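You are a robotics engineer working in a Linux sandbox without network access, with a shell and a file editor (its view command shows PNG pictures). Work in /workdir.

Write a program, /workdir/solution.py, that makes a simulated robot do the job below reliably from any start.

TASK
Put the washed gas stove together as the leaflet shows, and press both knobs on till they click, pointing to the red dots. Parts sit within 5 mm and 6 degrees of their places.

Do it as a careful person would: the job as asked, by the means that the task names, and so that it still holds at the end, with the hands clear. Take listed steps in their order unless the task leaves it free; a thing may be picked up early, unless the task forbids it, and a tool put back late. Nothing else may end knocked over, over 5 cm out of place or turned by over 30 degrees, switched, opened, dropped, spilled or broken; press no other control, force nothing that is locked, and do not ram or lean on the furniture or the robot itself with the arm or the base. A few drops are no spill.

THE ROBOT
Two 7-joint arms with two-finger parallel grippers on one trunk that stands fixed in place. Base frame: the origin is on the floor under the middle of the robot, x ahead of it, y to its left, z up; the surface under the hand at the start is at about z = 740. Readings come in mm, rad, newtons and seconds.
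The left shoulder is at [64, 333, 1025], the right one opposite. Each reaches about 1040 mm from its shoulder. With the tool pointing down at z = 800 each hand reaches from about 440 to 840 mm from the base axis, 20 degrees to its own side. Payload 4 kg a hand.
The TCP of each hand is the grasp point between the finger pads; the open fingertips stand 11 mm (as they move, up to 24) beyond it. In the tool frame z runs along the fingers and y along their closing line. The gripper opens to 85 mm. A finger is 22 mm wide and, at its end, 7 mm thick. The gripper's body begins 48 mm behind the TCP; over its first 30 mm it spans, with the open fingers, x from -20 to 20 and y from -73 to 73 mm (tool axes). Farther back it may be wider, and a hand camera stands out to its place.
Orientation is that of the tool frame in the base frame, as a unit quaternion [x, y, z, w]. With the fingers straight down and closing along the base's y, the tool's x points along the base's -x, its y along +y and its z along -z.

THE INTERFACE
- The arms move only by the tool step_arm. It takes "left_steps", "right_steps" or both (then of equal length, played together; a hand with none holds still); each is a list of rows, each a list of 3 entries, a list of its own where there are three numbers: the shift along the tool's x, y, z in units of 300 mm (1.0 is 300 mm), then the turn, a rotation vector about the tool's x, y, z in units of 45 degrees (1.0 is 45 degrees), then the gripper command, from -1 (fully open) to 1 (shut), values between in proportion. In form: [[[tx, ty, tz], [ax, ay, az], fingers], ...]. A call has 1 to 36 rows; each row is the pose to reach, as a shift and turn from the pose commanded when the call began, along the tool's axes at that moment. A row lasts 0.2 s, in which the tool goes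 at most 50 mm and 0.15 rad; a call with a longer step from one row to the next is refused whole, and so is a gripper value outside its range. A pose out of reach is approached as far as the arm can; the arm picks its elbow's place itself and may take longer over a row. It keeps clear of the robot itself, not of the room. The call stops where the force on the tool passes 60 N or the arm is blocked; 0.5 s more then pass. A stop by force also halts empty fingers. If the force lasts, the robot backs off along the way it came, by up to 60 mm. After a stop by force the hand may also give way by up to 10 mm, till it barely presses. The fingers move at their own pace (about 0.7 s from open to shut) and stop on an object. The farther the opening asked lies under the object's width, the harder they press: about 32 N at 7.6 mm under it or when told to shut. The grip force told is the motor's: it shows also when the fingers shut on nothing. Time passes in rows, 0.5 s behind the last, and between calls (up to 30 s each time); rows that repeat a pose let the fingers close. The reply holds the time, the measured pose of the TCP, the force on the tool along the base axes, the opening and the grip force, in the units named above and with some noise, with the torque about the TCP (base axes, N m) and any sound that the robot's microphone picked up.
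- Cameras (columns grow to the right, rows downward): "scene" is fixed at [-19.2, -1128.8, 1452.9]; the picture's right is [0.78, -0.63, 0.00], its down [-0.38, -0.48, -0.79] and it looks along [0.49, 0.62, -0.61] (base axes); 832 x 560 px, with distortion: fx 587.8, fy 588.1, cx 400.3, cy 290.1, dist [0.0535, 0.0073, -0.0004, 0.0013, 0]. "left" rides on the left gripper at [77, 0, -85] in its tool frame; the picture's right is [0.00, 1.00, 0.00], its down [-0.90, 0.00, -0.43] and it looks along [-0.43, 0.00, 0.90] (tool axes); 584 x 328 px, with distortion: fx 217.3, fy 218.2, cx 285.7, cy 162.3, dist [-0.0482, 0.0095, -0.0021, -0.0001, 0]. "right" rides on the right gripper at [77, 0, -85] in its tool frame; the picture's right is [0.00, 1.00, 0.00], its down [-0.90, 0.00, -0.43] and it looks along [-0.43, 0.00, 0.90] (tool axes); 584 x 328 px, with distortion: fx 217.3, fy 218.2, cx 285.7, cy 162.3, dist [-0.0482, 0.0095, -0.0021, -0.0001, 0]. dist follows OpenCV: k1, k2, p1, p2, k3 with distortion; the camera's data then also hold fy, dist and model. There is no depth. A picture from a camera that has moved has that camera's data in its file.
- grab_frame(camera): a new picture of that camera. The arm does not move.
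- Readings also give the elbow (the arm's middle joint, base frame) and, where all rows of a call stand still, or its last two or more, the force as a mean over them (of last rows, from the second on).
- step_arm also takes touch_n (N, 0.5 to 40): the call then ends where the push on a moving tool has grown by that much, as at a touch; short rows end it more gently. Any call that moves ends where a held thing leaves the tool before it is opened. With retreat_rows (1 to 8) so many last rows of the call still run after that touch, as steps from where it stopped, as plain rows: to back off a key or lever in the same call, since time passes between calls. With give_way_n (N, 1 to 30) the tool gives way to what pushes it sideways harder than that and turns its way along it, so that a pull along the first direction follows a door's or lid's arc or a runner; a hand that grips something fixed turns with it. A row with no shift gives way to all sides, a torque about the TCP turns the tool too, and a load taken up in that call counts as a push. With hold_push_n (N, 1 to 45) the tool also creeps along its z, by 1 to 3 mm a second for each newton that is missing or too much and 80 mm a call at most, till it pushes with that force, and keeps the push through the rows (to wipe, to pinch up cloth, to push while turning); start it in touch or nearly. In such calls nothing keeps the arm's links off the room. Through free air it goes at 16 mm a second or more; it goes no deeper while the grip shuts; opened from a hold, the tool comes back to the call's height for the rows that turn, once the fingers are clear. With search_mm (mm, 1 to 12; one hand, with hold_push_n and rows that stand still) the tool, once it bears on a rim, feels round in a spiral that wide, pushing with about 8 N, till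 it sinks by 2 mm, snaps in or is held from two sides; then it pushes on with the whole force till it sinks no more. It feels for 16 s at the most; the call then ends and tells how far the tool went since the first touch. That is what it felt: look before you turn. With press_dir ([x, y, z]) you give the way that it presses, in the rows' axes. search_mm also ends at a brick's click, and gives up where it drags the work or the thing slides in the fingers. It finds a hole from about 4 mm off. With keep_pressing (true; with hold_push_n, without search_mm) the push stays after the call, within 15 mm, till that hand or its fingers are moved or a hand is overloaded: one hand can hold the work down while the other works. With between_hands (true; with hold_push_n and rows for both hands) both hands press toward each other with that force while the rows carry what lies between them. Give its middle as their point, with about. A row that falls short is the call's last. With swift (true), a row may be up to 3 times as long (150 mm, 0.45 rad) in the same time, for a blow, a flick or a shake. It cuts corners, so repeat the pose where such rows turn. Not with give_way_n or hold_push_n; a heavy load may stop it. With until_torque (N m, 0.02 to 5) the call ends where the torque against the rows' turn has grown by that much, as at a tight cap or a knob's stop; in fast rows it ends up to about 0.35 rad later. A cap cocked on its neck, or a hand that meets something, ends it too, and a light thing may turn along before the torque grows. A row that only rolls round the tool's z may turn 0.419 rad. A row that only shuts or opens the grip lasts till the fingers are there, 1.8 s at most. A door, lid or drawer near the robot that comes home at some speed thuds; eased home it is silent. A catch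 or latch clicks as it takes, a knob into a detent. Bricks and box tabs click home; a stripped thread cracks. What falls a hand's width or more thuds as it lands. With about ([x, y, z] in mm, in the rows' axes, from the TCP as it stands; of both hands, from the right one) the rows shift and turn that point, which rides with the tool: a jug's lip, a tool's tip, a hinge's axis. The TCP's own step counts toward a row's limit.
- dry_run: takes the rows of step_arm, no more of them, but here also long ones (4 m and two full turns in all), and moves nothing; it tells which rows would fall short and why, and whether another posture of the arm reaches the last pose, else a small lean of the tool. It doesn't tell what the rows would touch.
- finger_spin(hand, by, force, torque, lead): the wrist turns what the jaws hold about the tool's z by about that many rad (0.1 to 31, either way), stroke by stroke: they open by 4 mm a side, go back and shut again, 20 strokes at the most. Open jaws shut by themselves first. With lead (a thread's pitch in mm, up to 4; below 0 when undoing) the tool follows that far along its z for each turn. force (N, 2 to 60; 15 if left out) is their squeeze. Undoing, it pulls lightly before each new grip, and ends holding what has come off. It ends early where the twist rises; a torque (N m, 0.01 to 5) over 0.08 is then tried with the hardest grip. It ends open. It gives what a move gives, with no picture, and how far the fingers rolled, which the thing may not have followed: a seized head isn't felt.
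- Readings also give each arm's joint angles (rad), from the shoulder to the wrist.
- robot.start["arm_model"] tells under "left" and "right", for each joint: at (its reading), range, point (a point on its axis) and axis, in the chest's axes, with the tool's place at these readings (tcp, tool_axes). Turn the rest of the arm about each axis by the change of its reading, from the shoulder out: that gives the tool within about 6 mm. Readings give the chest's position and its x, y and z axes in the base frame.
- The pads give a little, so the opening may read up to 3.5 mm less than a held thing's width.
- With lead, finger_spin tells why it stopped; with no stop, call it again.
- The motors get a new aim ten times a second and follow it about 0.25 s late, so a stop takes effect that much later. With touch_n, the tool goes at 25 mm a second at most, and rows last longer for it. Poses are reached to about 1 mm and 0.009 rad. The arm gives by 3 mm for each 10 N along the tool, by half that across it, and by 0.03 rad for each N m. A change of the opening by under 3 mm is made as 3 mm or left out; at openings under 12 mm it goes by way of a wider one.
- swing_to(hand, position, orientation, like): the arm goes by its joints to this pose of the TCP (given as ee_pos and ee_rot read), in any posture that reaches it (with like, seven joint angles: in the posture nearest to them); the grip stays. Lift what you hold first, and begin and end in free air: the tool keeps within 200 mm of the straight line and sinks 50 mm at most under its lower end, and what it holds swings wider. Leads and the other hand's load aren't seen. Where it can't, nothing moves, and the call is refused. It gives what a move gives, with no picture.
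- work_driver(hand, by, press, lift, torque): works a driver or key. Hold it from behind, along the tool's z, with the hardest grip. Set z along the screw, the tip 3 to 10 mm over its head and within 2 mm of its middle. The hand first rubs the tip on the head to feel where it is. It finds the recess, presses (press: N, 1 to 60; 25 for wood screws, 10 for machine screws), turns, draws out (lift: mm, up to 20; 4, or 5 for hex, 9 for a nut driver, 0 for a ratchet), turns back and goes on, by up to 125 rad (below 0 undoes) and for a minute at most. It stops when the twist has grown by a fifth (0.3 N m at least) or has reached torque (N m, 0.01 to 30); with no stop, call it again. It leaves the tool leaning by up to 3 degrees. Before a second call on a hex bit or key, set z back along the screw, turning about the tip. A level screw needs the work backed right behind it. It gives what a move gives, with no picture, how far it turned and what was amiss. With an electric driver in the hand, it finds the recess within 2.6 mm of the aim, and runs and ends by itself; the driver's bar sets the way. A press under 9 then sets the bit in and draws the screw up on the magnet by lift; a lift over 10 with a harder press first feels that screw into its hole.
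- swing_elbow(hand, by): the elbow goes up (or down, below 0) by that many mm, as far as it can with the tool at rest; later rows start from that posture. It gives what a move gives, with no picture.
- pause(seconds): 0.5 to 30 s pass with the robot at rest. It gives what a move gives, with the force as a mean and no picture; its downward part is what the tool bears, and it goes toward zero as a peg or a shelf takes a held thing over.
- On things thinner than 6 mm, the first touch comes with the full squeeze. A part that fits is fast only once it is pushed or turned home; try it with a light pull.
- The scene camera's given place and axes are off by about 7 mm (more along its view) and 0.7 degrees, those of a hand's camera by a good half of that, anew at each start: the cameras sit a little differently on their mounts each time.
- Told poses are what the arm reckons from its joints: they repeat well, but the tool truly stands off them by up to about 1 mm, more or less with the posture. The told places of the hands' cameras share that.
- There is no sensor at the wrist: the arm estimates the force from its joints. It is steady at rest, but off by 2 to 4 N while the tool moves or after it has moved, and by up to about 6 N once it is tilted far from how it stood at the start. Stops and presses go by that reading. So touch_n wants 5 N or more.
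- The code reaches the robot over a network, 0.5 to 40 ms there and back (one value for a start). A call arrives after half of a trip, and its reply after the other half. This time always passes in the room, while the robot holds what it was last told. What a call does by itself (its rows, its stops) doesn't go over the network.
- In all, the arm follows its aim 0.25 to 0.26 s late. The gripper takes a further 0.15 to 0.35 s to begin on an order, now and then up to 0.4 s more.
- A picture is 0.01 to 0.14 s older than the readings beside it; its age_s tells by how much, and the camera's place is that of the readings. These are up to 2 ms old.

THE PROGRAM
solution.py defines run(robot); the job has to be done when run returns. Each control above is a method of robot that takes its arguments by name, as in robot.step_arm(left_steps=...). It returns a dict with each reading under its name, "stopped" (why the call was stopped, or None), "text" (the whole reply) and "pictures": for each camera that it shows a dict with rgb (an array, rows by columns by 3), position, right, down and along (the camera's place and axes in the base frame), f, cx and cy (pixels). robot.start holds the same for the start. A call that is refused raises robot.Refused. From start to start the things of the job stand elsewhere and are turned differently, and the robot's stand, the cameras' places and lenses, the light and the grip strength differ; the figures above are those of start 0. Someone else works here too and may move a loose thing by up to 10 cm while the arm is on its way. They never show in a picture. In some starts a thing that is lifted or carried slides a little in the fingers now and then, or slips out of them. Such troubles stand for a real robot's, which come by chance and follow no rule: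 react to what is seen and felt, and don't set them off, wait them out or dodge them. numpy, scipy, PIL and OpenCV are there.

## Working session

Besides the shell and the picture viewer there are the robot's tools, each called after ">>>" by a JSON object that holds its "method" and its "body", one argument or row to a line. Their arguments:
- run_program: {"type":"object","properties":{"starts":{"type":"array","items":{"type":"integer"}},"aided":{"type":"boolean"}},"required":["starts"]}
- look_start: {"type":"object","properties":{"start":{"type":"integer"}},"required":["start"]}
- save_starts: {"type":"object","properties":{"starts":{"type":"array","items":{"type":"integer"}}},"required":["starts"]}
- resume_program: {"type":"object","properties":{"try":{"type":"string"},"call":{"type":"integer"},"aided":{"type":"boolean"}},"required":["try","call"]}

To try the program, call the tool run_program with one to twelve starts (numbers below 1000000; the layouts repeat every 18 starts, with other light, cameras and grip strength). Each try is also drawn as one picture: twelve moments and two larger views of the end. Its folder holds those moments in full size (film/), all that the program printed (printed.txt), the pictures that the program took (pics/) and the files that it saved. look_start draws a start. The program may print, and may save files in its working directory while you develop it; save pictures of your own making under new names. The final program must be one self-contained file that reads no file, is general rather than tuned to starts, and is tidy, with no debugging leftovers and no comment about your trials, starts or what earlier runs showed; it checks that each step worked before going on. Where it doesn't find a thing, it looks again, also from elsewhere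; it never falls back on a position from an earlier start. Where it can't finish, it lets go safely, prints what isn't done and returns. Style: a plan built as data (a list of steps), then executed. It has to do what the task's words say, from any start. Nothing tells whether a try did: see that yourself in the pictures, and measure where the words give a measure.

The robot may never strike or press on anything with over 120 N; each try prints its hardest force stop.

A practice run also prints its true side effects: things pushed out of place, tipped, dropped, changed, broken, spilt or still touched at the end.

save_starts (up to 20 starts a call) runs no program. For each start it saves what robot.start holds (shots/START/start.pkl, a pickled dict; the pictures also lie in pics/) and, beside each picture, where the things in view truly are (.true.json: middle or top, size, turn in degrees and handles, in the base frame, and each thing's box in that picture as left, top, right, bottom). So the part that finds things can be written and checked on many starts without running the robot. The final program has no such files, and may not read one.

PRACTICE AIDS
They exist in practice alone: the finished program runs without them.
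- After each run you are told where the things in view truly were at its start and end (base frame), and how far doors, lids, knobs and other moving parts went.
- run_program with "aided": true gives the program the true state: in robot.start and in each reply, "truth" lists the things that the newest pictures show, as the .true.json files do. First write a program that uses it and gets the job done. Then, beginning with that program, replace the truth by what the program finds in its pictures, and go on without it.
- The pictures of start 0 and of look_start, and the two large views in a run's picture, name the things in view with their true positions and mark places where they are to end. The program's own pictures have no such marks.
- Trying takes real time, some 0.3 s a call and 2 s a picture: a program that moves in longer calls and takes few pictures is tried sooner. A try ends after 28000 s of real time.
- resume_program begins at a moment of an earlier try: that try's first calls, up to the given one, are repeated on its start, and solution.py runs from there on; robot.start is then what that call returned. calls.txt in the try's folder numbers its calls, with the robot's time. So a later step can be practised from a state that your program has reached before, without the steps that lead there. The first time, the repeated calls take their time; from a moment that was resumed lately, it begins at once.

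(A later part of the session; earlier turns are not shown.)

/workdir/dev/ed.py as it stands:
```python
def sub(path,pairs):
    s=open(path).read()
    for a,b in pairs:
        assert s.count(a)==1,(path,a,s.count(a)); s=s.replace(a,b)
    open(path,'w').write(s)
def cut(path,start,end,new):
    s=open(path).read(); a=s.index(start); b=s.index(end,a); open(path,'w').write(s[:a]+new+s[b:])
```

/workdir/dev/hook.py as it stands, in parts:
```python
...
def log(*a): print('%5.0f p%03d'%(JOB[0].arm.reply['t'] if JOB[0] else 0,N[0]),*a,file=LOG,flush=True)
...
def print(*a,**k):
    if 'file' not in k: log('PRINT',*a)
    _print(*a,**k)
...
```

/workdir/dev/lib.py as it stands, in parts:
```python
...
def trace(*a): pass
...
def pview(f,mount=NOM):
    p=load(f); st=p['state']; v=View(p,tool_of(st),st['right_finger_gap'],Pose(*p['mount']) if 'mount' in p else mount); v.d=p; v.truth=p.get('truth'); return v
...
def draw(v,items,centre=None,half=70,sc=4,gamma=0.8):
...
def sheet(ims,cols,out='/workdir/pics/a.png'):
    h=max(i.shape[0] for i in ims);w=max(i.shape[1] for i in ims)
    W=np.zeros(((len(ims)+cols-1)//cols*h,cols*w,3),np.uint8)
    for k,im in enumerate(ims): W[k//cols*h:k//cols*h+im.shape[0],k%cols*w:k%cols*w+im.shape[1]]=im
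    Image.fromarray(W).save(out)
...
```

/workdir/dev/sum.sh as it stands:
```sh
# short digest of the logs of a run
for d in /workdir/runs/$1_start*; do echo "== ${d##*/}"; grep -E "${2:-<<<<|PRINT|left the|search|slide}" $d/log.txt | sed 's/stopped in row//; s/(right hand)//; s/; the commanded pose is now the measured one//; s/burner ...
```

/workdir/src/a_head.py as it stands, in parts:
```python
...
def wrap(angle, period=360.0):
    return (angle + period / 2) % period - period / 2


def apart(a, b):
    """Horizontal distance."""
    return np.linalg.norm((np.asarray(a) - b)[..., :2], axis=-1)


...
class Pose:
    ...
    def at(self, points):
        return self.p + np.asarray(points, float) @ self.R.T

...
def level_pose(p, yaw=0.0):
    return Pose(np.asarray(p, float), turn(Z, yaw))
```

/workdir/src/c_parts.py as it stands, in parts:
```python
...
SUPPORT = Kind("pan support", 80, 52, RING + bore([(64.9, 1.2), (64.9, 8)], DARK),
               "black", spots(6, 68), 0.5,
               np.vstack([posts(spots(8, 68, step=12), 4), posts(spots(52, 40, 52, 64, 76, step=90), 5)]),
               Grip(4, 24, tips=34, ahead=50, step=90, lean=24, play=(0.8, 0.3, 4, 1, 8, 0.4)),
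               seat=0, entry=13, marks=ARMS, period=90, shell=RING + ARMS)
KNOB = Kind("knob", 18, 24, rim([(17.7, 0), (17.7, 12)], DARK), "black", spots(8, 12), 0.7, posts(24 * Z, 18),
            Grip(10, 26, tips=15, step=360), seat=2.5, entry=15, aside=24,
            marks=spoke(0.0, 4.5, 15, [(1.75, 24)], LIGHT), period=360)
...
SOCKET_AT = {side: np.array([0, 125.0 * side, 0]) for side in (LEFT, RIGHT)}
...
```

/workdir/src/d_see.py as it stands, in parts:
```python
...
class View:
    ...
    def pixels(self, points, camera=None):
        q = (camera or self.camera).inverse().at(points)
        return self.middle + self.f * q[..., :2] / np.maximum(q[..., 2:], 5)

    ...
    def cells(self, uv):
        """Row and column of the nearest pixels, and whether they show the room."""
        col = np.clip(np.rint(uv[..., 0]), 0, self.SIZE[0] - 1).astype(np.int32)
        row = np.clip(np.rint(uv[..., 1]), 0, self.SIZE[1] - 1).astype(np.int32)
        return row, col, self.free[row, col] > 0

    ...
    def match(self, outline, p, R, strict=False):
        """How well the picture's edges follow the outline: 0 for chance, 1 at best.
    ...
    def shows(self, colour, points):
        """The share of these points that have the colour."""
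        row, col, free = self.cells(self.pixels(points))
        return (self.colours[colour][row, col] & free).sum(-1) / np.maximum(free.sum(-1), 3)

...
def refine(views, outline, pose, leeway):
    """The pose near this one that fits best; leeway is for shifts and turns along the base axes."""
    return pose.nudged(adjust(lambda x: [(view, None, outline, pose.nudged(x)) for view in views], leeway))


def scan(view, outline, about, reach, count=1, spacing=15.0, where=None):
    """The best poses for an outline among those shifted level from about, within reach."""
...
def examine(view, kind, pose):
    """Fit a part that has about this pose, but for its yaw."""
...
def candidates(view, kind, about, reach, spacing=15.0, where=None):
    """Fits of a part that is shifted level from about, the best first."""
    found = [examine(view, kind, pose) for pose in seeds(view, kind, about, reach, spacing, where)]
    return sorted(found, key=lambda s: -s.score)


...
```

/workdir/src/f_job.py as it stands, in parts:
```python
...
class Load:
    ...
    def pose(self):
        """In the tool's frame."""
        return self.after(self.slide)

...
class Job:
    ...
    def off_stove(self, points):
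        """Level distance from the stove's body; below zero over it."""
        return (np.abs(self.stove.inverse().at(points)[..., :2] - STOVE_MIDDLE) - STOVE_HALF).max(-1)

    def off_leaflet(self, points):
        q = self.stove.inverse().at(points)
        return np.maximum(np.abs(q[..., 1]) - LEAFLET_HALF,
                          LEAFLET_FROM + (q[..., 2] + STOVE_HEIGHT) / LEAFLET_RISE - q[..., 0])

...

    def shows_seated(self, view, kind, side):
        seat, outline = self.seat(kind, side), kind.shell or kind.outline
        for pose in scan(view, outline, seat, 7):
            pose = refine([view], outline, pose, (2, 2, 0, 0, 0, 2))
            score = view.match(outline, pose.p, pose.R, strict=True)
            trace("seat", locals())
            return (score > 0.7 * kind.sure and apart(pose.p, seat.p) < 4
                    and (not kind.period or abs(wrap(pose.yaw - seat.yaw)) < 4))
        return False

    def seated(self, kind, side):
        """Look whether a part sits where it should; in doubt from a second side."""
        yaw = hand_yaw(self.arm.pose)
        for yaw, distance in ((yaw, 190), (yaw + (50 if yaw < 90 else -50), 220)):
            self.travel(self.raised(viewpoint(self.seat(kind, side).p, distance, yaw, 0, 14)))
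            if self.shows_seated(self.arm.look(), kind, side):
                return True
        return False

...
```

>>> {"method": "run_program", "body": {
  "starts": [45,165,102,118,161,117,128,167,158,126]
}}

```text
start 45: the program ran to its end; ended at 529 s after 310 calls; force stops 0; side effects: none; picture: runs/029_start45/film.png
truly, at the start (base frame, mm): gas stove middle [400.0, -451.0, 784.0], turned -90.0 degrees; drip tray middle [388.0, -785.0, 750.0], turned -52.0 degrees; large burner head middle [465.0, -940.0, 757.0], turned -52.0 degrees; large brass burner cap middle [357.0, -917.0, 754.0], turned -52.0 degrees; pan support middle [570.0, -821.0, 770.0], turned -52.0 degrees; drip tray middle [354.0, -79.0, 750.0], turned -55.0 degrees; small burner head middle [473.0, 46.0, 757.0], turned -55.0 degrees; small brass burner cap middle [363.0, 56.0, 754.0], turned -55.0 degrees; pan support middle [539.0, -98.0, 770.0], turned -55.0 degrees; stove knob middle [569.0, -957.0, 756.0], turned -72.0 degrees; stove knob middle [578.0, 32.0, 756.0], turned -125.0 degrees; light blue tray middle [463.0, -38.0, 745.0], turned -100.0 degrees; leaflet middle [674.0, -449.0, 873.0], turned -88.0 degrees; blue tray middle [480.0, -856.0, 745.0], turned -97.0 degrees; red dishcloth middle [479.0, 238.0, 757.0], its own corners [[489.0, 246.0, 741.0], [453.0, 208.0, 741.0], [463.0, 306.0, 755.0], [538.0, 278.0, 741.0]], 21% lying open; blue glass cloth middle [331.0, 227.0, 760.0], its own corners [[372.0, 165.0, 753.0], [301.0, 203.0, 741.0], [293.0, 268.0, 741.0], [387.0, 240.0, 757.0]], 21% lying open
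truly, at the end (base frame, mm): gas stove middle [400.0, -451.0, 784.0], turned -90.0 degrees; drip tray middle [425.0, -567.0, 821.0], turned -52.0 degrees; large burner head middle [424.0, -316.0, 830.0], turned -54.0 degrees; large brass burner cap middle [424.0, -316.0, 847.0], turned -51.0 degrees; pan support middle [424.0, -568.0, 841.0], turned -45.0 degrees; drip tray middle [424.0, -316.0, 821.0], turned -56.0 degrees; small burner head middle [425.0, -567.0, 830.0], turned -55.0 degrees; small brass burner cap middle [424.0, -568.0, 847.0], turned -55.0 degrees; pan support middle [424.0, -316.0, 841.0], turned -45.0 degrees; stove knob middle [302.0, -486.0, 829.0], turned -90.0 degrees; stove knob middle [302.0, -396.0, 829.0], turned -90.0 degrees; blue glass cloth middle [331.0, 227.0, 760.0], its own corners [[372.0, 165.0, 753.0], [301.0, 203.0, 741.0], [293.0, 268.0, 741.0], [387.0, 240.0, 757.0]], 21% lying open; red dishcloth middle [479.0, 238.0, 757.0], its own corners [[489.0, 246.0, 741.0], [453.0, 208.0, 741.0], [463.0, 306.0, 755.0], [538.0, 278.0, 741.0]], 21% lying open; leaflet middle [674.0, -449.0, 873.0], turned -88.0 degrees; blue tray middle [480.0, -856.0, 745.0], turned -97.0 degrees
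The stove is put together.

start 165: the program ran to its end; ended at 528 s after 300 calls; force stops 0; side effects: none; picture: runs/029_start165/film.png
truly, at the start (base frame, mm): gas stove middle [400.0, -351.0, 784.0], turned -90.0 degrees; drip tray middle [327.0, -698.0, 750.0], turned -49.0 degrees; large burner head middle [411.0, -850.0, 757.0], turned -49.0 degrees; large brass burner cap middle [302.0, -832.0, 754.0], turned -49.0 degrees; pan support middle [510.0, -727.0, 770.0], turned -49.0 degrees; drip tray middle [351.0, 6.0, 750.0], turned -43.0 degrees; small burner head middle [441.0, 154.0, 757.0], turned -43.0 degrees; small brass burner cap middle [331.0, 141.0, 754.0], turned -43.0 degrees; pan support middle [535.0, 27.0, 770.0], turned -43.0 degrees; stove knob middle [515.0, -863.0, 756.0], turned -69.0 degrees; stove knob middle [546.0, 163.0, 756.0], turned -113.0 degrees; light blue tray middle [449.0, 70.0, 745.0], turned -88.0 degrees; blue tray middle [422.0, -765.0, 745.0], turned -94.0 degrees; leaflet middle [698.0, -349.0, 873.0], turned -89.0 degrees
truly, at the end (base frame, mm): gas stove middle [400.0, -351.0, 784.0], turned -90.0 degrees; drip tray middle [426.0, -465.0, 821.0], turned -48.0 degrees; large burner head middle [425.0, -217.0, 830.0], turned -50.0 degrees; large brass burner cap middle [424.0, -218.0, 847.0], turned -49.0 degrees; pan support middle [425.0, -465.0, 841.0], turned -45.0 degrees; drip tray middle [425.0, -216.0, 821.0], turned -43.0 degrees; small burner head middle [424.0, -467.0, 830.0], turned -43.0 degrees; small brass burner cap middle [424.0, -468.0, 847.0], turned -43.0 degrees; pan support middle [425.0, -217.0, 841.0], turned -46.0 degrees; stove knob middle [302.0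, -386.0, 829.0], turned -90.0 degrees; stove knob middle [302.0, -296.0, 829.0], turned -90.0 degrees; blue glass cloth middle [331.0, 327.0, 760.0], its own corners [[372.0, 265.0, 753.0], [301.0, 303.0, 741.0], [293.0, 368.0, 741.0], [387.0, 340.0, 757.0]], 21% lying open; red dishcloth middle [479.0, 338.0, 757.0], its own corners [[489.0, 346.0, 741.0], [453.0, 308.0, 741.0], [463.0, 406.0, 755.0], [538.0, 378.0, 741.0]], 21% lying open; leaflet middle [698.0, -349.0, 873.0], turned -89.0 degrees; blue tray middle [422.0, -766.0, 745.0], turned -94.0 degrees
The stove is put together.

start 102: the program ran to its end; ended at 544 s after 311 calls; force stops 0; side effects: none; picture: runs/029_start102/film.png
truly, at the start (base frame, mm): gas stove middle [450.0, -350.0, 784.0], turned -90.0 degrees; drip tray middle [430.0, -685.0, 750.0], turned -57.0 degrees; large burner head middle [491.0, -847.0, 757.0], turned -57.0 degrees; large brass burner cap middle [386.0, -814.0, 754.0], turned -57.0 degrees; pan support middle [607.0, -740.0, 770.0], turned -57.0 degrees; drip tray middle [457.0, 6.0, 750.0], turned -41.0 degrees; small burner head middle [541.0, 158.0, 757.0], turned -41.0 degrees; small brass burner cap middle [432.0, 139.0, 754.0], turned -41.0 degrees; pan support middle [640.0, 34.0, 770.0], turned -41.0 degrees; stove knob middle [593.0, -875.0, 756.0], turned -77.0 degrees; stove knob middle [645.0, 170.0, 756.0], turned -111.0 degrees; light blue tray middle [552.0, 73.0, 745.0], turned -86.0 degrees
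truly, at the end (base frame, mm): gas stove middle [450.0, -350.0, 784.0], turned -90.0 degrees; drip tray middle [474.0, -466.0, 821.0], turned -58.0 degrees; large burner head middle [474.0, -215.0, 830.0], turned -57.0 degrees; large brass burner cap middle [474.0, -215.0, 847.0], turned -57.0 degrees; pan support middle [475.0, -466.0, 841.0], turned -45.0 degrees; drip tray middle [474.0, -215.0, 821.0], turned -40.0 degrees; small burner head middle [474.0, -466.0, 830.0], turned -41.0 degrees; small brass burner cap middle [474.0, -467.0, 847.0], turned -41.0 degrees; pan support middle [475.0, -214.0, 841.0], turned -45.0 degrees; stove knob middle [352.0, -386.0, 829.0], turned -90.0 degrees; stove knob middle [352.0, -296.0, 829.0], turned -90.0 degrees; blue glass cloth middle [381.0, 327.0, 760.0], its own corners [[422.0, 266.0, 753.0], [350.0, 303.0, 741.0], [343.0, 368.0, 741.0], [437.0, 340.0, 757.0]], 21% lying open; red dishcloth middle [529.0, 338.0, 757.0], its own corners [[539.0, 346.0, 741.0], [503.0, 308.0, 741.0], [513.0, 406.0, 755.0], [588.0, 378.0, 741.0]], 21% lying open; leaflet middle [730.0, -311.0, 873.0], turned -89.0 degrees; blue tray middle [515.0, -765.0, 745.0], turned -102.0 degrees
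The stove is put together.

start 118: the program ran to its end; ended at 554 s after 323 calls; force stops 0; side effects: none; picture: runs/029_start118/film.png
truly, at the start (base frame, mm): gas stove middle [450.0, -400.0, 784.0], turned -90.0 degrees; drip tray middle [396.0, -772.0, 750.0], turned -39.0 degrees; large burner head middle [506.0, -906.0, 757.0], turned -39.0 degrees; large brass burner cap middle [396.0, -908.0, 754.0], turned -39.0 degrees; pan support middle [582.0, -767.0, 770.0], turned -39.0 degrees; drip tray middle [465.0, -53.0, 750.0], turned -44.0 degrees; small burner head middle [556.0, 94.0, 757.0], turned -44.0 degrees; small brass burner cap middle [447.0, 81.0, 754.0], turned -44.0 degrees; pan support middle [649.0, -34.0, 770.0], turned -44.0 degrees; stove knob middle [611.0, -899.0, 756.0], turned -59.0 degrees; stove knob middle [661.0, 101.0, 756.0], turned -114.0 degrees; light blue tray middle [563.0, 9.0, 745.0], turned -89.0 degrees; blue glass cloth middle [381.0, 277.0, 760.0], its own corners [[422.0, 216.0, 753.0], [351.0, 253.0, 741.0], [343.0, 318.0, 741.0], [437.0, 290.0, 757.0]], 21% lying open; leaflet middle [740.0, -401.0, 873.0], turned -93.0 degrees; red dishcloth middle [529.0, 288.0, 757.0], its own corners [[539.0, 296.0, 741.0], [503.0, 258.0, 741.0], [513.0, 356.0, 755.0], [588.0, 328.0, 741.0]], 21% lying open
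truly, at the end (base frame, mm): gas stove middle [450.0, -400.0, 784.0], turned -90.0 degrees; drip tray middle [475.0, -516.0, 821.0], turned -40.0 degrees; large burner head middle [474.0, -266.0, 830.0], turned -24.0 degrees; large brass burner cap middle [474.0, -266.0, 847.0], turned -38.0 degrees; pan support middle [476.0, -516.0, 841.0], turned -45.0 degrees; drip tray middle [475.0, -266.0, 821.0], turned -43.0 degrees; small burner head middle [474.0, -516.0, 830.0], turned -44.0 degrees; small brass burner cap middle [474.0, -517.0, 847.0], turned -43.0 degrees; pan support middle [475.0, -266.0, 841.0], turned -44.0 degrees; stove knob middle [352.0, -436.0, 829.0], turned -89.0 degrees; stove knob middle [352.0, -346.0, 829.0], turned -89.0 degrees; blue glass cloth middle [381.0, 277.0, 760.0], its own corners [[422.0, 216.0, 753.0], [351.0, 253.0, 741.0], [343.0, 318.0, 741.0], [437.0, 290.0, 757.0]], 21% lying open; leaflet middle [740.0, -401.0, 873.0], turned -93.0 degrees; red dishcloth middle [529.0, 288.0, 757.0], its own corners [[539.0, 296.0, 741.0], [503.0, 258.0, 741.0], [513.0, 356.0, 755.0], [588.0, 328.0, 741.0]], 21% lying open; blue tray middle [502.0, -821.0, 745.0], turned -84.0 degrees
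fit the knob on the right: the knob is no longer where it was
The stove is put together.

start 161: the program ran to its end; ended at 542 s after 312 calls; force stops 0; side effects: none; picture: runs/029_start161/film.png
truly, at the start (base frame, mm): gas stove middle [450.0, -351.0, 784.0], turned -90.0 degrees; drip tray middle [440.0, -682.0, 750.0], turned -50.0 degrees; large burner head middle [521.0, -835.0, 757.0], turned -50.0 degrees; large brass burner cap middle [412.0, -815.0, 754.0], turned -50.0 degrees; pan support middle [623.0, -714.0, 770.0], turned -50.0 degrees; drip tray middle [378.0, 20.0, 750.0], turned -43.0 degrees; small burner head middle [468.0, 168.0, 757.0], turned -43.0 degrees; small brass burner cap middle [359.0, 155.0, 754.0], turned -43.0 degrees; pan support middle [563.0, 41.0, 770.0], turned -43.0 degrees; stove knob middle [625.0, -850.0, 756.0], turned -70.0 degrees; stove knob middle [573.0, 177.0, 756.0], turned -113.0 degrees; blue tray middle [534.0, -751.0, 745.0], turned -95.0 degrees; light blue tray middle [476.0, 83.0, 745.0], turned -88.0 degrees; leaflet middle [734.0, -336.0, 873.0], turned -85.0 degrees
truly, at the end (base frame, mm): gas stove middle [450.0, -351.0, 784.0], turned -90.0 degrees; drip tray middle [475.0, -467.0, 821.0], turned -50.0 degrees; large burner head middle [474.0, -216.0, 830.0], turned -51.0 degrees; large brass burner cap middle [474.0, -217.0, 847.0], turned -50.0 degrees; pan support middle [476.0, -466.0, 841.0], turned -46.0 degrees; drip tray middle [475.0, -216.0, 821.0], turned -43.0 degrees; small burner head middle [475.0, -467.0, 830.0], turned -43.0 degrees; small brass burner cap middle [474.0, -466.0, 847.0], turned -51.0 degrees; pan support middle [476.0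, -216.0, 841.0], turned -45.0 degrees; stove knob middle [352.0, -386.0, 829.0], turned -91.0 degrees; stove knob middle [352.0, -296.0, 829.0], turned -90.0 degrees; blue glass cloth middle [381.0, 327.0, 760.0], its own corners [[422.0, 265.0, 753.0], [351.0, 303.0, 741.0], [343.0, 368.0, 741.0], [437.0, 340.0, 757.0]], 21% lying open; red dishcloth middle [529.0, 338.0, 757.0], its own corners [[539.0, 346.0, 741.0], [503.0, 308.0, 741.0], [513.0, 406.0, 755.0], [588.0, 378.0, 741.0]], 21% lying open; leaflet middle [734.0, -336.0, 873.0], turned -85.0 degrees; blue tray middle [534.0, -751.0, 745.0], turned -95.0 degrees
fit the small burner cap on the right: the fingers missed the small burner cap
The stove is put together.

start 117: the program ran to its end; ended at 550 s after 320 calls; force stops 0; side effects: none; picture: runs/029_start117/film.png
truly, at the start (base frame, mm): gas stove middle [400.0, -450.0, 784.0], turned -90.0 degrees; drip tray middle [388.0, -784.0, 750.0], turned -52.0 degrees; large burner head middle [465.0, -940.0, 757.0], turned -52.0 degrees; large brass burner cap middle [357.0, -917.0, 754.0], turned -52.0 degrees; pan support middle [570.0, -821.0, 770.0], turned -52.0 degrees; drip tray middle [354.0, -79.0, 750.0], turned -55.0 degrees; small burner head middle [473.0, 46.0, 757.0], turned -55.0 degrees; small brass burner cap middle [363.0, 56.0, 754.0], turned -55.0 degrees; pan support middle [539.0, -98.0, 770.0], turned -55.0 degrees; stove knob middle [569.0, -957.0, 756.0], turned -72.0 degrees; stove knob middle [578.0, 33.0, 756.0], turned -125.0 degrees; light blue tray middle [463.0, -38.0, 745.0], turned -100.0 degrees; green tea towel middle [640.0, 219.0, 760.0], its own corners [[711.0, 229.0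, 741.0], [598.0, 242.0, 741.0], [620.0, 144.0, 755.0], [695.0, 129.0, 743.0]], 17% lying open; red dishcloth middle [479.0, 238.0, 757.0], its own corners [[489.0, 246.0, 741.0], [453.0, 208.0, 741.0], [463.0, 306.0, 755.0], [538.0, 278.0, 741.0]], 21% lying open; leaflet middle [674.0, -449.0, 873.0], turned -88.0 degrees; blue glass cloth middle [331.0, 227.0, 760.0], its own corners [[372.0, 165.0, 753.0], [301.0, 203.0, 741.0], [293.0, 268.0, 741.0], [387.0, 240.0, 757.0]], 21% lying open
truly, at the end (base frame, mm): gas stove middle [400.0, -450.0, 784.0], turned -90.0 degrees; drip tray middle [425.0, -565.0, 821.0], turned -52.0 degrees; large burner head middle [425.0, -316.0, 830.0], turned -52.0 degrees; large brass burner cap middle [424.0, -316.0, 847.0], turned -50.0 degrees; pan support middle [425.0, -566.0, 841.0], turned -45.0 degrees; drip tray middle [425.0, -315.0, 821.0], turned -56.0 degrees; small burner head middle [424.0, -567.0, 830.0], turned -57.0 degrees; small brass burner cap middle [424.0, -567.0, 847.0], turned -54.0 degrees; pan support middle [425.0, -316.0, 841.0], turned -44.0 degrees; stove knob middle [302.0, -486.0, 829.0], turned -90.0 degrees; stove knob middle [302.0, -396.0, 829.0], turned -90.0 degrees; blue glass cloth middle [331.0, 227.0, 760.0], its own corners [[372.0, 165.0, 753.0], [301.0, 203.0, 741.0], [293.0, 268.0, 741.0], [387.0, 240.0, 757.0]], 21% lying open; leaflet middle [674.0, -449.0, 873.0], turned -88.0 degrees; red dishcloth middle [479.0, 238.0, 757.0], its own corners [[489.0, 246.0, 741.0], [453.0, 208.0, 741.0], [463.0, 306.0, 755.0], [538.0, 278.0, 741.0]], 21% lying open; blue tray middle [480.0, -856.0, 745.0], turned -97.0 degrees
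fit the large burner cap on the left: the fingers met something beside the large burner cap
The stove is put together.

start 128: the program ran to its end; ended at 546 s after 315 calls; force stops 0; side effects: none; picture: runs/029_start128/film.png
truly, at the start (base frame, mm): gas stove middle [450.0, -350.0, 784.0], turned -90.0 degrees; drip tray middle [332.0, -748.0, 750.0], turned -28.0 degrees; large burner head middle [466.0, -858.0, 757.0], turned -28.0 degrees; large brass burner cap middle [359.0, -881.0, 754.0], turned -28.0 degrees; pan support middle [513.0, -707.0, 770.0], turned -28.0 degrees; drip tray middle [386.0, 0.0, 750.0], turned -47.0 degrees; small burner head middle [486.0, 141.0, 757.0], turned -47.0 degrees; small brass burner cap middle [376.0, 135.0, 754.0], turned -47.0 degrees; pan support middle [572.0, 8.0, 770.0], turned -47.0 degrees; stove knob middle [568.0, -831.0, 756.0], turned -48.0 degrees; stove knob middle [591.0, 143.0, 756.0], turned -117.0 degrees; blue tray middle [446.0, -775.0, 745.0], turned -73.0 degrees; light blue tray middle [488.0, 56.0, 745.0], turned -92.0 degrees
truly, at the end (base frame, mm): gas stove middle [450.0, -350.0, 784.0], turned -90.0 degrees; drip tray middle [476.0, -467.0, 821.0], turned -27.0 degrees; large burner head middle [474.0, -216.0, 830.0], turned -28.0 degrees; large brass burner cap middle [473.0, -215.0, 847.0], turned -30.0 degrees; pan support middle [477.0, -466.0, 841.0], turned -45.0 degrees; drip tray middle [474.0, -216.0, 821.0], turned -47.0 degrees; small burner head middle [475.0, -466.0, 830.0], turned -47.0 degrees; small brass burner cap middle [474.0, -467.0, 847.0], turned -51.0 degrees; pan support middle [475.0, -216.0, 841.0], turned -44.0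 degrees; stove knob middle [352.0, -386.0, 829.0], turned -90.0 degrees; stove knob middle [352.0, -296.0, 829.0], turned -90.0 degrees; blue glass cloth middle [381.0, 327.0, 760.0], its own corners [[422.0, 266.0, 753.0], [350.0, 303.0, 741.0], [343.0, 368.0, 741.0], [437.0, 340.0, 757.0]], 21% lying open; leaflet middle [722.0, -354.0, 873.0], turned -86.0 degrees; red dishcloth middle [529.0, 338.0, 757.0], its own corners [[539.0, 346.0, 741.0], [503.0, 308.0, 741.0], [513.0, 406.0, 755.0], [588.0, 378.0, 741.0]], 21% lying open; blue tray middle [446.0, -775.0, 745.0], turned -73.0 degrees
fit the large burner cap on the left: the fingers missed the large burner cap
The stove is put together.

start 167: the program ran to its end; ended at 571 s after 322 calls; force stops 0; side effects: none; picture: runs/029_start167/film.png
truly, at the start (base frame, mm): gas stove middle [450.0, -351.0, 784.0], turned -90.0 degrees; drip tray middle [407.0, -678.0, 750.0], turned -49.0 degrees; large burner head middle [493.0, -829.0, 757.0], turned -49.0 degrees; large brass burner cap middle [384.0, -812.0, 754.0], turned -49.0 degrees; pan support middle [591.0, -705.0, 770.0], turned -49.0 degrees; drip tray middle [495.0, -25.0, 750.0], turned -41.0 degrees; small burner head middle [579.0, 127.0, 757.0], turned -41.0 degrees; small brass burner cap middle [470.0, 109.0, 754.0], turned -41.0 degrees; pan support middle [678.0, 4.0, 770.0], turned -41.0 degrees; stove knob middle [597.0, -840.0, 756.0], turned -69.0 degrees; stove knob middle [683.0, 140.0, 756.0], turned -111.0 degrees; leaflet middle [747.0, -360.0, 873.0], turned -89.0 degrees; blue tray middle [503.0, -744.0, 745.0], turned -94.0 degrees; light blue tray middle [590.0, 43.0, 745.0], turned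 -86.0 degrees
truly, at the end (base frame, mm): gas stove middle [450.0, -351.0, 784.0], turned -90.0 degrees; drip tray middle [475.0, -465.0, 821.0], turned -49.0 degrees; large burner head middle [475.0, -216.0, 830.0], turned -52.0 degrees; large brass burner cap middle [475.0, -217.0, 847.0], turned -49.0 degrees; pan support middle [476.0, -465.0, 841.0], turned -45.0 degrees; drip tray middle [475.0, -216.0, 821.0], turned -40.0 degrees; small burner head middle [475.0, -466.0, 830.0], turned -41.0 degrees; small brass burner cap middle [475.0, -467.0, 847.0], turned -40.0 degrees; pan support middle [476.0, -216.0, 841.0], turned -45.0 degrees; stove knob middle [352.0, -386.0, 829.0], turned -90.0 degrees; stove knob middle [352.0, -296.0, 829.0], turned -90.0 degrees; blue glass cloth middle [381.0, 327.0, 760.0], its own corners [[422.0, 265.0, 753.0], [351.0, 303.0, 741.0], [343.0, 368.0, 741.0], [437.0, 340.0, 757.0]], 21% lying open; red dishcloth middle [529.0, 338.0, 757.0], its own corners [[539.0, 346.0, 741.0], [503.0, 308.0, 741.0], [513.0, 406.0, 755.0], [588.0, 378.0, 741.0]], 21% lying open; leaflet middle [747.0, -360.0, 873.0], turned -89.0 degrees; blue tray middle [503.0, -744.0, 745.0], turned -94.0 degrees
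The stove is put together.

start 158: the program ran to its end; ended at 681 s after 366 calls; force stops 0; side effects: none; picture: runs/029_start158/film.png
truly, at the start (base frame, mm): gas stove middle [450.0, -351.0, 784.0], turned -90.0 degrees; drip tray middle [389.0, -727.0, 750.0], turned -41.0 degrees; large burner head middle [494.0, -866.0, 757.0], turned -41.0 degrees; large brass burner cap middle [383.0, -863.0, 754.0], turned -41.0 degrees; pan support middle [575.0, -730.0, 770.0], turned -41.0 degrees; drip tray middle [445.0, -14.0, 750.0], turned -39.0 degrees; small burner head middle [524.0, 140.0, 757.0], turned -39.0 degrees; small brass burner cap middle [416.0, 119.0, 754.0], turned -39.0 degrees; pan support middle [628.0, 21.0, 770.0], turned -39.0 degrees; stove knob middle [599.0, -864.0, 756.0], turned -61.0 degrees; stove knob middle [628.0, 157.0, 756.0], turned -109.0 degrees; light blue tray middle [538.0, 56.0, 745.0], turned -84.0 degrees; blue tray middle [493.0, -781.0, 745.0], turned -86.0 degrees; leaflet middle [715.0, -328.0, 873.0], turned -90.0 degrees; blue glass cloth middle [381.0, 327.0, 760.0], its own corners [[422.0, 265.0, 753.0], [351.0, 303.0, 741.0], [343.0, 368.0, 741.0], [437.0, 340.0, 757.0]], 21% lying open
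truly, at the end (base frame, mm): gas stove middle [450.0, -351.0, 784.0], turned -90.0 degrees; drip tray middle [475.0, -466.0, 821.0], turned -41.0 degrees; large burner head middle [474.0, -217.0, 830.0], turned -41.0 degrees; large brass burner cap middle [475.0, -217.0, 847.0], turned -41.0 degrees; pan support middle [476.0, -466.0, 841.0], turned -45.0 degrees; drip tray middle [475.0, -216.0, 821.0], turned -38.0 degrees; small burner head middle [474.0, -467.0, 830.0], turned -38.0 degrees; small brass burner cap middle [474.0, -468.0, 847.0], turned -36.0 degrees; pan support middle [475.0, -215.0, 841.0], turned -45.0 degrees; stove knob middle [352.0, -386.0, 829.0], turned -90.0 degrees; stove knob middle [352.0, -296.0, 829.0], turned -90.0 degrees; blue glass cloth middle [381.0, 327.0, 760.0], its own corners [[422.0, 265.0, 753.0], [351.0, 303.0, 741.0], [343.0, 368.0, 741.0], [437.0, 340.0, 757.0]], 21% lying open; leaflet middle [715.0, -328.0, 873.0], turned -90.0 degrees; red dishcloth middle [529.0, 338.0, 757.0], its own corners [[539.0, 346.0, 741.0], [503.0, 308.0, 741.0], [513.0, 406.0, 755.0], [588.0, 378.0, 741.0]], 21% lying open; blue tray middle [493.0, -781.0, 745.0], turned -86.0 degrees
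fit the small burner cap on the right: the arm was stopped: stopped in row 22 (right hand): the held thing left the tool; the commanded pose is now the measured one
fit the small burner cap on the right: the fingers missed the small burner cap
The stove is put together.

start 126: the program ran to its end; ended at 611 s after 344 calls; force stops 0; side effects: none; picture: runs/029_start126/film.png
truly, at the start (base frame, mm): gas stove middle [450.0, -351.0, 784.0], turned -90.0 degrees; drip tray middle [383.0, -742.0, 750.0], turned -32.0 degrees; large burner head middle [509.0, -861.0, 757.0], turned -32.0 degrees; large brass burner cap middle [399.0, -877.0, 754.0], turned -32.0 degrees; pan support middle [566.0, -714.0, 770.0], turned -32.0 degrees; drip tray middle [419.0, 16.0, 750.0], turned -46.0 degrees; small burner head middle [518.0, 159.0, 757.0], turned -46.0 degrees; small brass burner cap middle [407.0, 152.0, 754.0], turned -46.0 degrees; pan support middle [605.0, 27.0, 770.0], turned -46.0 degrees; stove knob middle [612.0, -842.0, 756.0], turned -52.0 degrees; stove knob middle [623.0, 162.0, 756.0], turned -116.0 degrees; light blue tray middle [521.0, 74.0, 745.0], turned -91.0 degrees; leaflet middle [730.0, -366.0, 873.0], turned -87.0 degrees
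truly, at the end (base frame, mm): gas stove middle [450.0, -350.0, 784.0], turned -90.0 degrees; drip tray middle [476.0, -466.0, 821.0], turned -31.0 degrees; large burner head middle [474.0, -217.0, 830.0], turned -32.0 degrees; large brass burner cap middle [473.0, -216.0, 847.0], turned -31.0 degrees; pan support middle [476.0, -465.0, 841.0], turned -45.0 degrees; drip tray middle [475.0, -215.0, 821.0], turned -46.0 degrees; small burner head middle [475.0, -467.0, 830.0], turned -46.0 degrees; small brass burner cap middle [474.0, -467.0, 847.0], turned -52.0 degrees; pan support middle [475.0, -216.0, 841.0], turned -45.0 degrees; stove knob middle [352.0, -386.0, 829.0], turned -90.0 degrees; stove knob middle [352.0, -296.0, 829.0], turned -89.0 degrees; blue glass cloth middle [381.0, 327.0, 760.0], its own corners [[422.0, 265.0, 753.0], [351.0, 303.0, 741.0], [343.0, 368.0, 741.0], [437.0, 340.0, 757.0]], 21% lying open; leaflet middle [730.0, -366.0, 873.0], turned -87.0 degrees; red dishcloth middle [529.0, 338.0, 757.0], its own corners [[539.0, 346.0, 741.0], [503.0, 308.0, 741.0], [513.0, 406.0, 755.0], [588.0, 378.0, 741.0]], 21% lying open; blue tray middle [494.0, -777.0, 745.0], turned -77.0 degrees
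fit the drip tray on the left: the fingers missed the drip tray
fit the drip tray on the left: the arm was stopped: stopped in row 6 (right hand): the held thing left the tool; the commanded pose is now the measured one
The stove is put together.
```

```bash
cd /workdir && sh dev/sum.sh 029 'stove \[|PRINT|left the|search|round|heard/stop [^\[]*thud' 170 | grep -v "put together"; python - <<'EOF'
import re,glob,collections
import numpy as np
S=collections.defaultdict(list)
for f in glob.glob('/workdir/runs/02[49]_start*/log.txt'):
    for l in open(f):
        if ' over ' in l:
            for n,s in re.findall(r"'([a-z ]+) (0\.\d\d|1\.00) ",l): S['over '+n].append((float(s),f[14:26]))
        m=re.search(r' (size|seat) ([a-z ]+) (\d\.\d\d) ',l)
        if m: S[m[1]+' '+m[2]].append((float(m[3]),f[14:26]))
        m=re.search(r' aim (\d\.\d\d) ',l)
        if m: S['aim'].append((float(m[1]),f[14:26]))
for k in sorted(S):
    v=sorted(S[k]); print(k,len(v),[a for a,_ in v[:6]],'med',v[len(v)//2][0],v[0][1])
EOF
```

```text
== 029_start102
 28 p007 stove [ 475.3 -340.2 814.4] 0.02 [-0.1 0.1 12.1] [-0.9 -5. 1. ]
 446 p076 search [ 0.2 -0.3 1.6] [0.3, -1.0, 1.5] None None yaw 0
== 029_start117
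 28 p007 stove [ 424.8 -441. 814.5] 0.2 [-0.8 -2.1 4.4] [ 4.3 -0.4 -2. ]
 230 p039 PRINT fit the large cap on the left: the fingers met something beside the large burner cap
== 029_start118
 27 p007 stove [ 474.9 -390.9 814.5] 0.17 [ 1.8 2.1 -9.3] [ 0.3 -0.7 -0.3]
 494 p084 PRINT fit the knob on the right: the knob is no longer where it was
== 029_start126
 28 p007 stove [ 475.1 -340.9 814.7] 0.02 [-1.4 -0.7 0.4] [-0.6 -3.7 4.8]
 74 p011 PRINT fit the drip tray on the left: the fingers missed the drip tray
 94 p014 heard/stop None 6 : the held thing left the tool [415.9 38.2 878.9]
 94 p014 PRINT fit the drip tray on the left: the arm was stopped: 6 : the held thing left the tool
 108 p017 round drip tray [457.9 -3.6 744.2] [('0.80', array([428.2, 56.6, 750.7]), 1)] []
== 029_start128
 28 p007 stove [ 475. -341.1 814.3] -0.07 [ 1.6 4.9 -2. ] [-0.7 3.4 3.4]
 233 p039 PRINT fit the large cap on the left: the fingers missed the large burner cap
== 029_start158
 28 p007 stove [ 474.7 -341.3 814.9] 0.15 [-0.8 2. -3.9] [ 2.7 4.4 -2.1]
 274 p047 heard/stop None 22 : the held thing left the tool [ 506.6 -368.9 903.9]
 274 p047 PRINT fit the small cap on the right: the arm was stopped: 22 : the held thing left the tool
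 286 p050 round small cap [ 507.1 -368.4 814.9] [('0.87', array([ 489.5, -356.2, 824.2]), 7)] []
 350 p055 PRINT fit the small cap on the right: the fingers missed the small burner cap
 364 p058 round small cap [445.7 -14.9 744.2] [('0.97', array([496.9, -8.2, 754.6]), 2)] []
 655 p100 search [-1.3 0.8 1.8] [1.8, -2.2, -0.3] None None yaw 0
== 029_start161
 28 p007 stove [ 474.9 -341.6 814.3] -0.13 [-2.5 -2.6 -7.5] [-1.6 1.5 2.1]
 267 p046 PRINT fit the small cap on the right: the fingers missed the small burner cap
== 029_start165
 28 p007 stove [ 425.1 -341.3 814.8] -0.28 [-1.1 2. -1.3] [1.3 2.7 0.3]
== 029_start167
 26 p007 stove [ 475.8 -341. 815. ] -0.08 [2.8 5.2 2.8] [ 0.4 2. -1. ]
 491 p085 round knob [ 408.4 -677.4 744.5] [('0.91', array([ 406.4, -677.5, 756.3]), 1), ('0.59', array([ 371.6, -557.8, 756.1]), 49)] []
== 029_start45
 27 p007 stove [ 424.8 -441.6 814.7] -0.04 [-3.5 -1.9 18.3] [ 0.9 1. -2.9]
aim 150 [0.54, 0.56, 0.58, 0.6, 0.6, 0.62] med 0.89 029_start45/
over drip tray 60 [0.59, 0.69, 0.69, 0.69, 0.69, 0.69] med 0.84 024_start44/
over knob 179 [0.71, 0.73, 0.74, 0.74, 0.75, 0.75] med 0.91 029_start167
over large burner cap 64 [0.8, 0.84, 0.84, 0.87, 0.87, 0.88] med 0.93 024_start44/
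over large burner head 47 [0.59, 0.72, 0.73, 0.81, 0.85, 0.85] med 0.93 029_start128
over pan support 153 [0.52, 0.53, 0.54, 0.56, 0.57, 0.57] med 0.79 029_start158
over small burner cap 60 [0.68, 0.69, 0.69, 0.74, 0.75, 0.76] med 0.96 029_start117
over small burner head 45 [0.58, 0.6, 0.61, 0.61, 0.61, 0.62] med 0.77 029_start128
seat drip tray 30 [0.94, 0.97, 0.97, 0.97, 0.97, 0.98] med 0.99 029_start161
seat knob 60 [0.91, 0.91, 0.91, 0.92, 0.92, 0.92] med 0.93 029_start117
seat large burner cap 30 [0.75, 0.76, 0.79, 0.81, 0.81, 0.86] med 0.95 029_start128
seat large burner head 15 [0.73, 0.78, 0.86, 0.87, 0.88, 0.88] med 0.9 029_start117
seat pan support 61 [0.34, 0.66, 0.67, 0.68, 0.69, 0.69] med 0.76 029_start126
seat small burner cap 30 [0.76, 0.77, 0.8, 0.81, 0.82, 0.83] med 0.93 029_start161
seat small burner head 15 [0.75, 0.77, 0.79, 0.79, 0.79, 0.8] med 0.82 024_start49/
size drip tray 32 [0.79, 0.79, 0.8, 0.8, 0.81, 0.82] med 0.89 024_start44/
size knob 61 [0.62, 0.76, 0.78, 0.84, 0.85, 0.85] med 0.91 029_start118
size large burner cap 17 [0.84, 0.86, 0.86, 0.87, 0.87, 0.88] med 0.89 029_start161
size large burner head 16 [0.91, 0.92, 0.93, 0.93, 0.93, 0.93] med 0.93 029_start117
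size pan support 30 [0.78, 0.78, 0.78, 0.79, 0.79, 0.81] med 0.83 024_start46/
size small burner cap 21 [0.79, 0.8, 0.8, 0.82, 0.82, 0.83] med 0.85 024_start44/
size small burner head 15 [0.86, 0.87, 0.88, 0.89, 0.89, 0.9] med 0.91 029_start128
```

```bash
cd /workdir && grep -n -B6 -A6 "round knob" runs/029_start167/log.txt | cut -c1-200; grep -n -B3 -A3 "seat pan support 0.34" runs/029_start126/log.txt | cut -c1-160; cat > dev/v1.py <<'EOF'
exec(open('/workdir/dev/lib.py').read())
v=pview('runs/029_start167/p081.pkl'); c=np.array([406.4,-677.5,744.4])
print(v.d['by'])
s=examine(v,KNOB,Pose(c)); print(s.score,s.pose.p,v.match(KNOB.outline,s.pose.p,s.pose.R,strict=True),v.shows('black',s.pose.at(KNOB.face)))
print([ (x.score,x.pose.p) for x in candidates(v,KNOB,Pose(c),250)])
ims=[draw(v,[(KNOB.outline,s.pose)],None,sc=1),draw(v,[(KNOB.outline,s.pose)],c,45,4)]
import re
l=[l for l in open('runs/029_start126/log.txt') if 'seat pan support 0.34' in l][0]; k=int(re.search(r'p(\d+)',l)[1])
for kk in (k,k+1):
    v=pview(f'runs/029_start126/p{kk:03d}.pkl'); st=Pose(*v.d['stove'])
    ims.append(draw(v,[(SUPPORT.shell,st@level_pose(SOCKET_AT[s],45)) for s in (1,-1)],None,sc=1))
sheet(ims,2)
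EOF
OMP_NUM_THREADS=1 python dev/v1.py
```

```text
102-  451 p078 over [ 598.4 -839.7  744.3] ['knob 0.92 [ 598. -841.  744.]']
103-  451 p078 grasp knob None
104-  451 p078 grasp knob (array([ 596.5, -840.4,  772.1]), -9, 8)
105-  454 p079  size knob 0.91 [ 598.3 -840.5  743.7] slant 0.7 
106-  462 p080  load knob gap 35.0 
107-  479 p082 over [ 408.4 -677.4  744.5] []
108:  491 p085 round knob [ 408.4 -677.4  744.5] [('0.91', array([ 406.4, -677.5,  756.3]), 1), ('0.59', array([ 371.6, -557.8,  756.1]), 49)] []
109-  491 p085 grasp knob (array([ 406. , -677.8,  783.6]), 18, 1)
110-  520 p086  size knob 0.91 [ 406.9 -677.5  744.1] slant 0.4 
111-  528 p087  load knob gap 9.9 
112-  535 p088  load knob gap 9.9 
113-  537 p089  load knob gap 9.9 
114-  537 p089  aim 0.99 [ 0.1 -0.2  0. ]
128-  590 p095  seat knob 0.93 [ 0.3 -0.   0. ] -0.1 
129-  593 p096  seat large burner cap 0.98 [-1.5  0.  -0. ] 0.0 
130-  596 p097  seat small burner cap 0.97 [-0.8 -1.2 -0. ] 0.0 
131:  598 p098  seat pan support 0.34 [-2.2  2.8 -0. ] 45.1 
132-  601 p099  seat pan support 0.81 [ 0.1  0.9 -0. ] 45.1 
133-  604 p100  seat pan support 0.81 [1.6 1.2 0. ] 44.5 
134-  606 p101  seat knob 0.93 [-0.2  0.4  0. ] 0.8 
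['set_down', 'fetch', 'fit']
0.16645785725842627 [ 406.38 -677.7   744.49] 0.24968678588763937 0.26666666666666666
[(np.float64(0.5016389337158975), array([ 437.15, -683.11,  743.25])), (np.float64(0.39163736499734214), array([ 420.05, -682.39,  744.26])), (np.float64(0.25899125750910457), array([ 427.13, -665.82,  744.69]))]
```

View /workdir/pics/a.png

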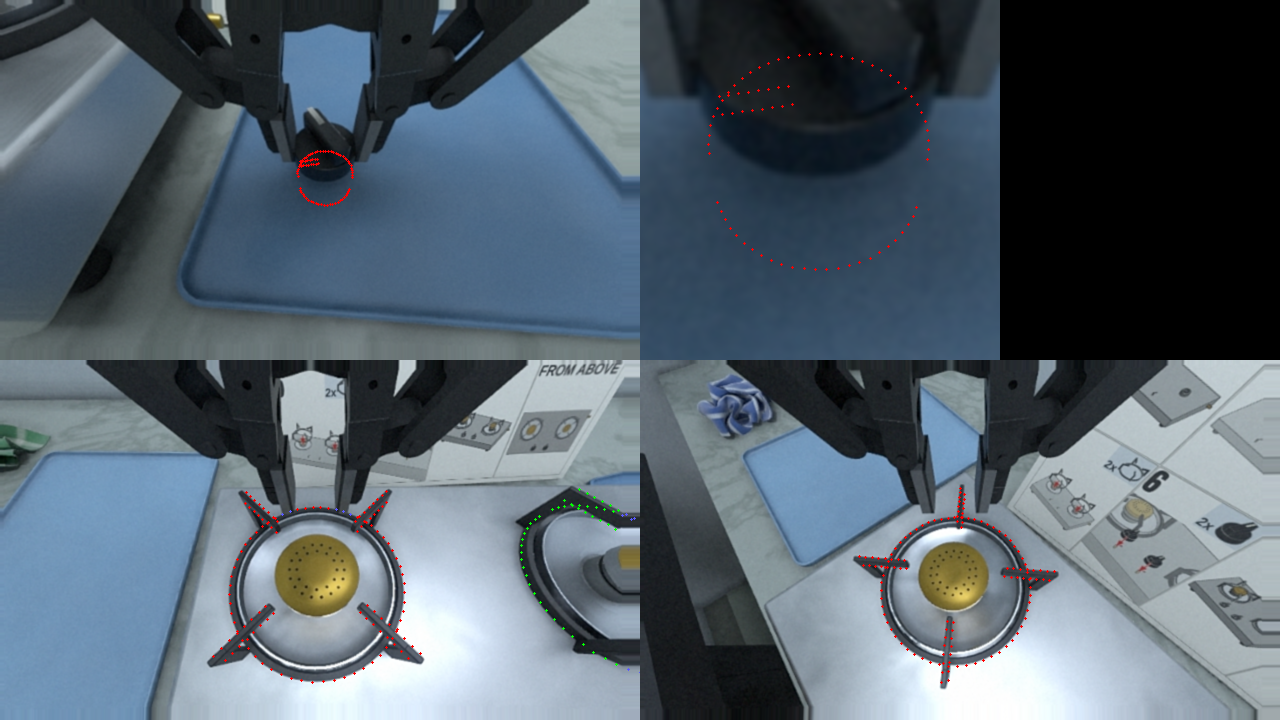

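```bash
cd /workdir && python - <<'EOF'
exec(open('dev/ed.py').read())
cut('src/f_job.py','    def shows_seated(','    def seated(','''    def shows_seated(self, view, kind, side):
        seat, outline = self.seat(kind, side), kind.shell or kind.outline
        fits = [refine([view], outline, pose, (2, 2, 0, 0, 0, 2)) for pose in [seat] + scan(view, outline, seat, 7)]
        scores = [view.match(outline, pose.p, pose.R, strict=True) for pose in fits]
        pose, score = fits[np.argmax(scores)], max(scores)
        trace("seat", locals())
        return (score > 0.7 * kind.sure and apart(pose.p, seat.p) < 4
                and (not kind.period or abs(wrap(pose.yaw - seat.yaw)) < 4))

''')
EOF
cat > dev/v1.py <<'EOF'
exec(open('/workdir/dev/lib.py').read())
v=pview('runs/029_start167/p082.pkl'); c=np.array([406.4,-677.5,744.4])
s=examine(v,KNOB,Pose(c)); print(s.score,s.pose.p,s.pose.yaw,v.match(KNOB.outline,s.pose.p,s.pose.R,strict=True),v.shows('black',s.pose.at(KNOB.face)))
print([ (x.score,x.pose.p) for x in candidates(v,KNOB,Pose(c),250)])
r,cc,_=v.cells(v.pixels(s.pose.at(KNOB.face))); print(v.rgb[r,cc].round()[:8], np.median(v.rgb.mean(2)[v.free>0]))
ims=[draw(v,[(KNOB.outline,s.pose)],None,sc=1),draw(v,[(KNOB.outline,s.pose)],c,45,4)]
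sheet(ims,2)
EOF
OMP_NUM_THREADS=1 python dev/v1.py
```

```text
0.6746152156246761 [ 406.23 -677.21  745.02] 16.543832957685098 0.7784021718746262 0.4666666666666667
[(np.float64(0.6746152156246761), array([ 406.23, -677.21,  745.02])), (np.float64(0.44463131993646904), array([ 447.75, -455.34,  744.5 ])), (np.float64(0.35023786692492515), array([ 420.64, -554.17,  744.34]))]
[[157. 168. 171.]
 [ 37.  43.  46.]
 [ 49.  54.  60.]
 [ 59.  64.  70.]
 [ 67.  74.  78.]
 [ 68.  74.  79.]
 [ 68.  74.  79.]
 [ 70.  76.  81.]] 114.44247
```

View /workdir/pics/a.png

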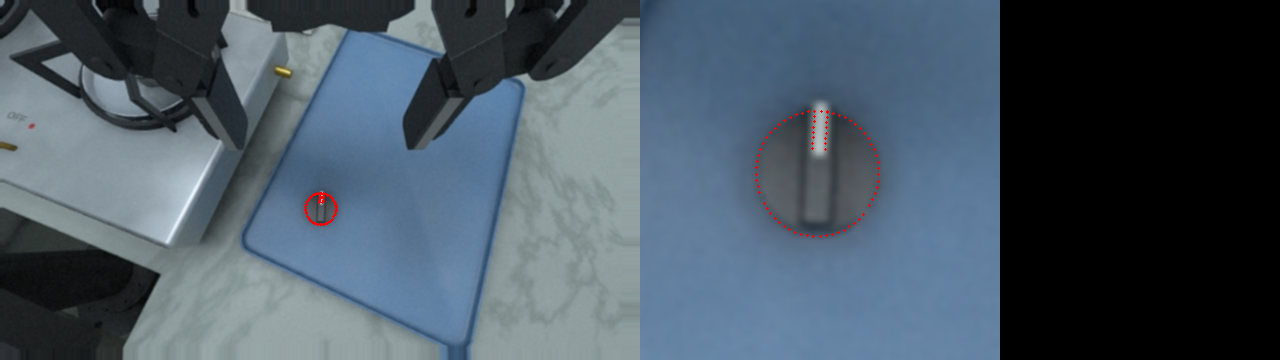

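```bash
cd /workdir && cat > dev/ev5.py <<'EOF'
# scores of true and false knob / support sightings in logged look_over views, for two black thresholds
exec(open('/workdir/dev/lib.py').read())
import re
from multiprocessing import Pool
def one(a):
    f,spot=a; v=pview(f); j=Job.__new__(Job); j.stove=Pose(*v.d['stove']); eye=v.camera.p; out=[]
    def in_view(grid):
        passing = grid + (eye - grid) * (j.stove.p[2] - j.tray_z) / (eye[2] - j.tray_z)
        return (j.off_stove(grid) > 0) & (j.off_stove(passing) > 0) & (j.off_leaflet(grid) > 0)
    red,green,blue=v.rgb.transpose(2,0,1); grey=(red+green+blue)/3
    warmth, tint = ((red + green) / 2 - blue) / (grey + 10), np.abs(red - green) / (grey + 10); shade = grey / np.median(grey[v.free > 0])
    for th in (0.6,0.75):
        v.colours['black']=(shade < th) & (np.abs(warmth) < 0.35) & (tint < 0.25)
        for k in (KNOB,SUPPORT):
            for s in candidates(v,k,Pose(np.r_[spot[:2],j.tray_z]),300,where=in_view): out.append((f,th,k.name,float(s.score),s.pose.p))
    return out
if __name__=='__main__':
    A=[]; OK={}
    for d in sorted(glob.glob('runs/02[49]_start*')):
        for l in open(d+'/log.txt'):
            m=re.match(r'\s*\d+ p(\d+) over \[([^\]]*)\]',l)
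            if m: A.append((f'{d}/p{m[1]}.pkl',np.array(m[2].split(),float)))
            m=re.search(r'size (knob|pan support) \S+ \[([^\]]*)\]',l)
            if m: OK.setdefault((d,m[1]),[]).append(np.array(m[2].split(),float))
    R=sum(Pool(2).map(one,A),[])
    for th in (0.6,0.75):
        for k in (KNOB,SUPPORT):
            rs=[r for r in R if r[1]==th and r[2]==k.name]
            tr=lambda r:min(apart(r[4],p) for p in OK[r[0].rsplit('/',1)[0],k.name])<8
            T=[r[3] for r in rs if tr(r)]; F=sorted([(round(r[3],2),r[0][9:-4]) for r in rs if not tr(r)],reverse=True)
            print(th,k.name,'true>sure',sum(t>k.sure for t in T),'of',len(T),'false',F[:12])
EOF
OMP_NUM_THREADS=1 timeout 570 python dev/ev5.py
```

```text
(no output)
```

```bash
cd /workdir && grep -h " over " runs/02[49]_start*/log.txt | wc -l; (OMP_NUM_THREADS=1 python dev/ev5.py > /tmp/ev5.txt 2>&1; echo done)
```

```text
221
done
```

```bash
cat /tmp/ev5.txt
```

```text
0.6 knob true>sure 180 of 195 false [(0.74, 'start102/p008'), (0.71, 'start48/p008'), (0.66, 'start45/p008'), (0.65, 'start118/p008'), (0.62, 'start44/p008'), (0.62, 'start126/p012'), (0.6, 'start49/p008'), (0.59, 'start48/p010'), (0.59, 'start44/p048'), (0.59, 'start44/p018'), (0.57, 'start118/p010'), (0.56, 'start48/p046')]
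0.6 pan support true>sure 155 of 162 false [(0.26, 'start45/p009'), (0.24, 'start118/p025'), (0.24, 'start117/p073'), (0.23, 'start126/p052'), (0.22, 'start48/p068'), (0.22, 'start158/p080'), (0.22, 'start158/p008'), (0.22, 'start118/p025'), (0.21, 'start49/p008'), (0.21, 'start167/p024'), (0.21, 'start165/p068'), (0.21, 'start165/p008')]
0.75 knob true>sure 181 of 196 false [(0.75, 'start49/p008'), (0.74, 'start118/p008'), (0.74, 'start102/p008'), (0.72, 'start44/p008'), (0.72, 'start167/p008'), (0.71, 'start48/p008'), (0.7, 'start44/p018'), (0.7, 'start126/p008'), (0.68, 'start165/p008'), (0.68, 'start117/p008'), (0.66, 'start45/p008'), (0.66, 'start158/p008')]
0.75 pan support true>sure 155 of 162 false [(0.48, 'start128/p009'), (0.45, 'start49/p018'), (0.45, 'start158/p017'), (0.44, 'start48/p009'), (0.44, 'start47/p009'), (0.44, 'start161/p009'), (0.44, 'start128/p017'), (0.44, 'start118/p018'), (0.42, 'start44/p010'), (0.42, 'start165/p017'), (0.42, 'start161/p017'), (0.41, 'start117/p009')]
```

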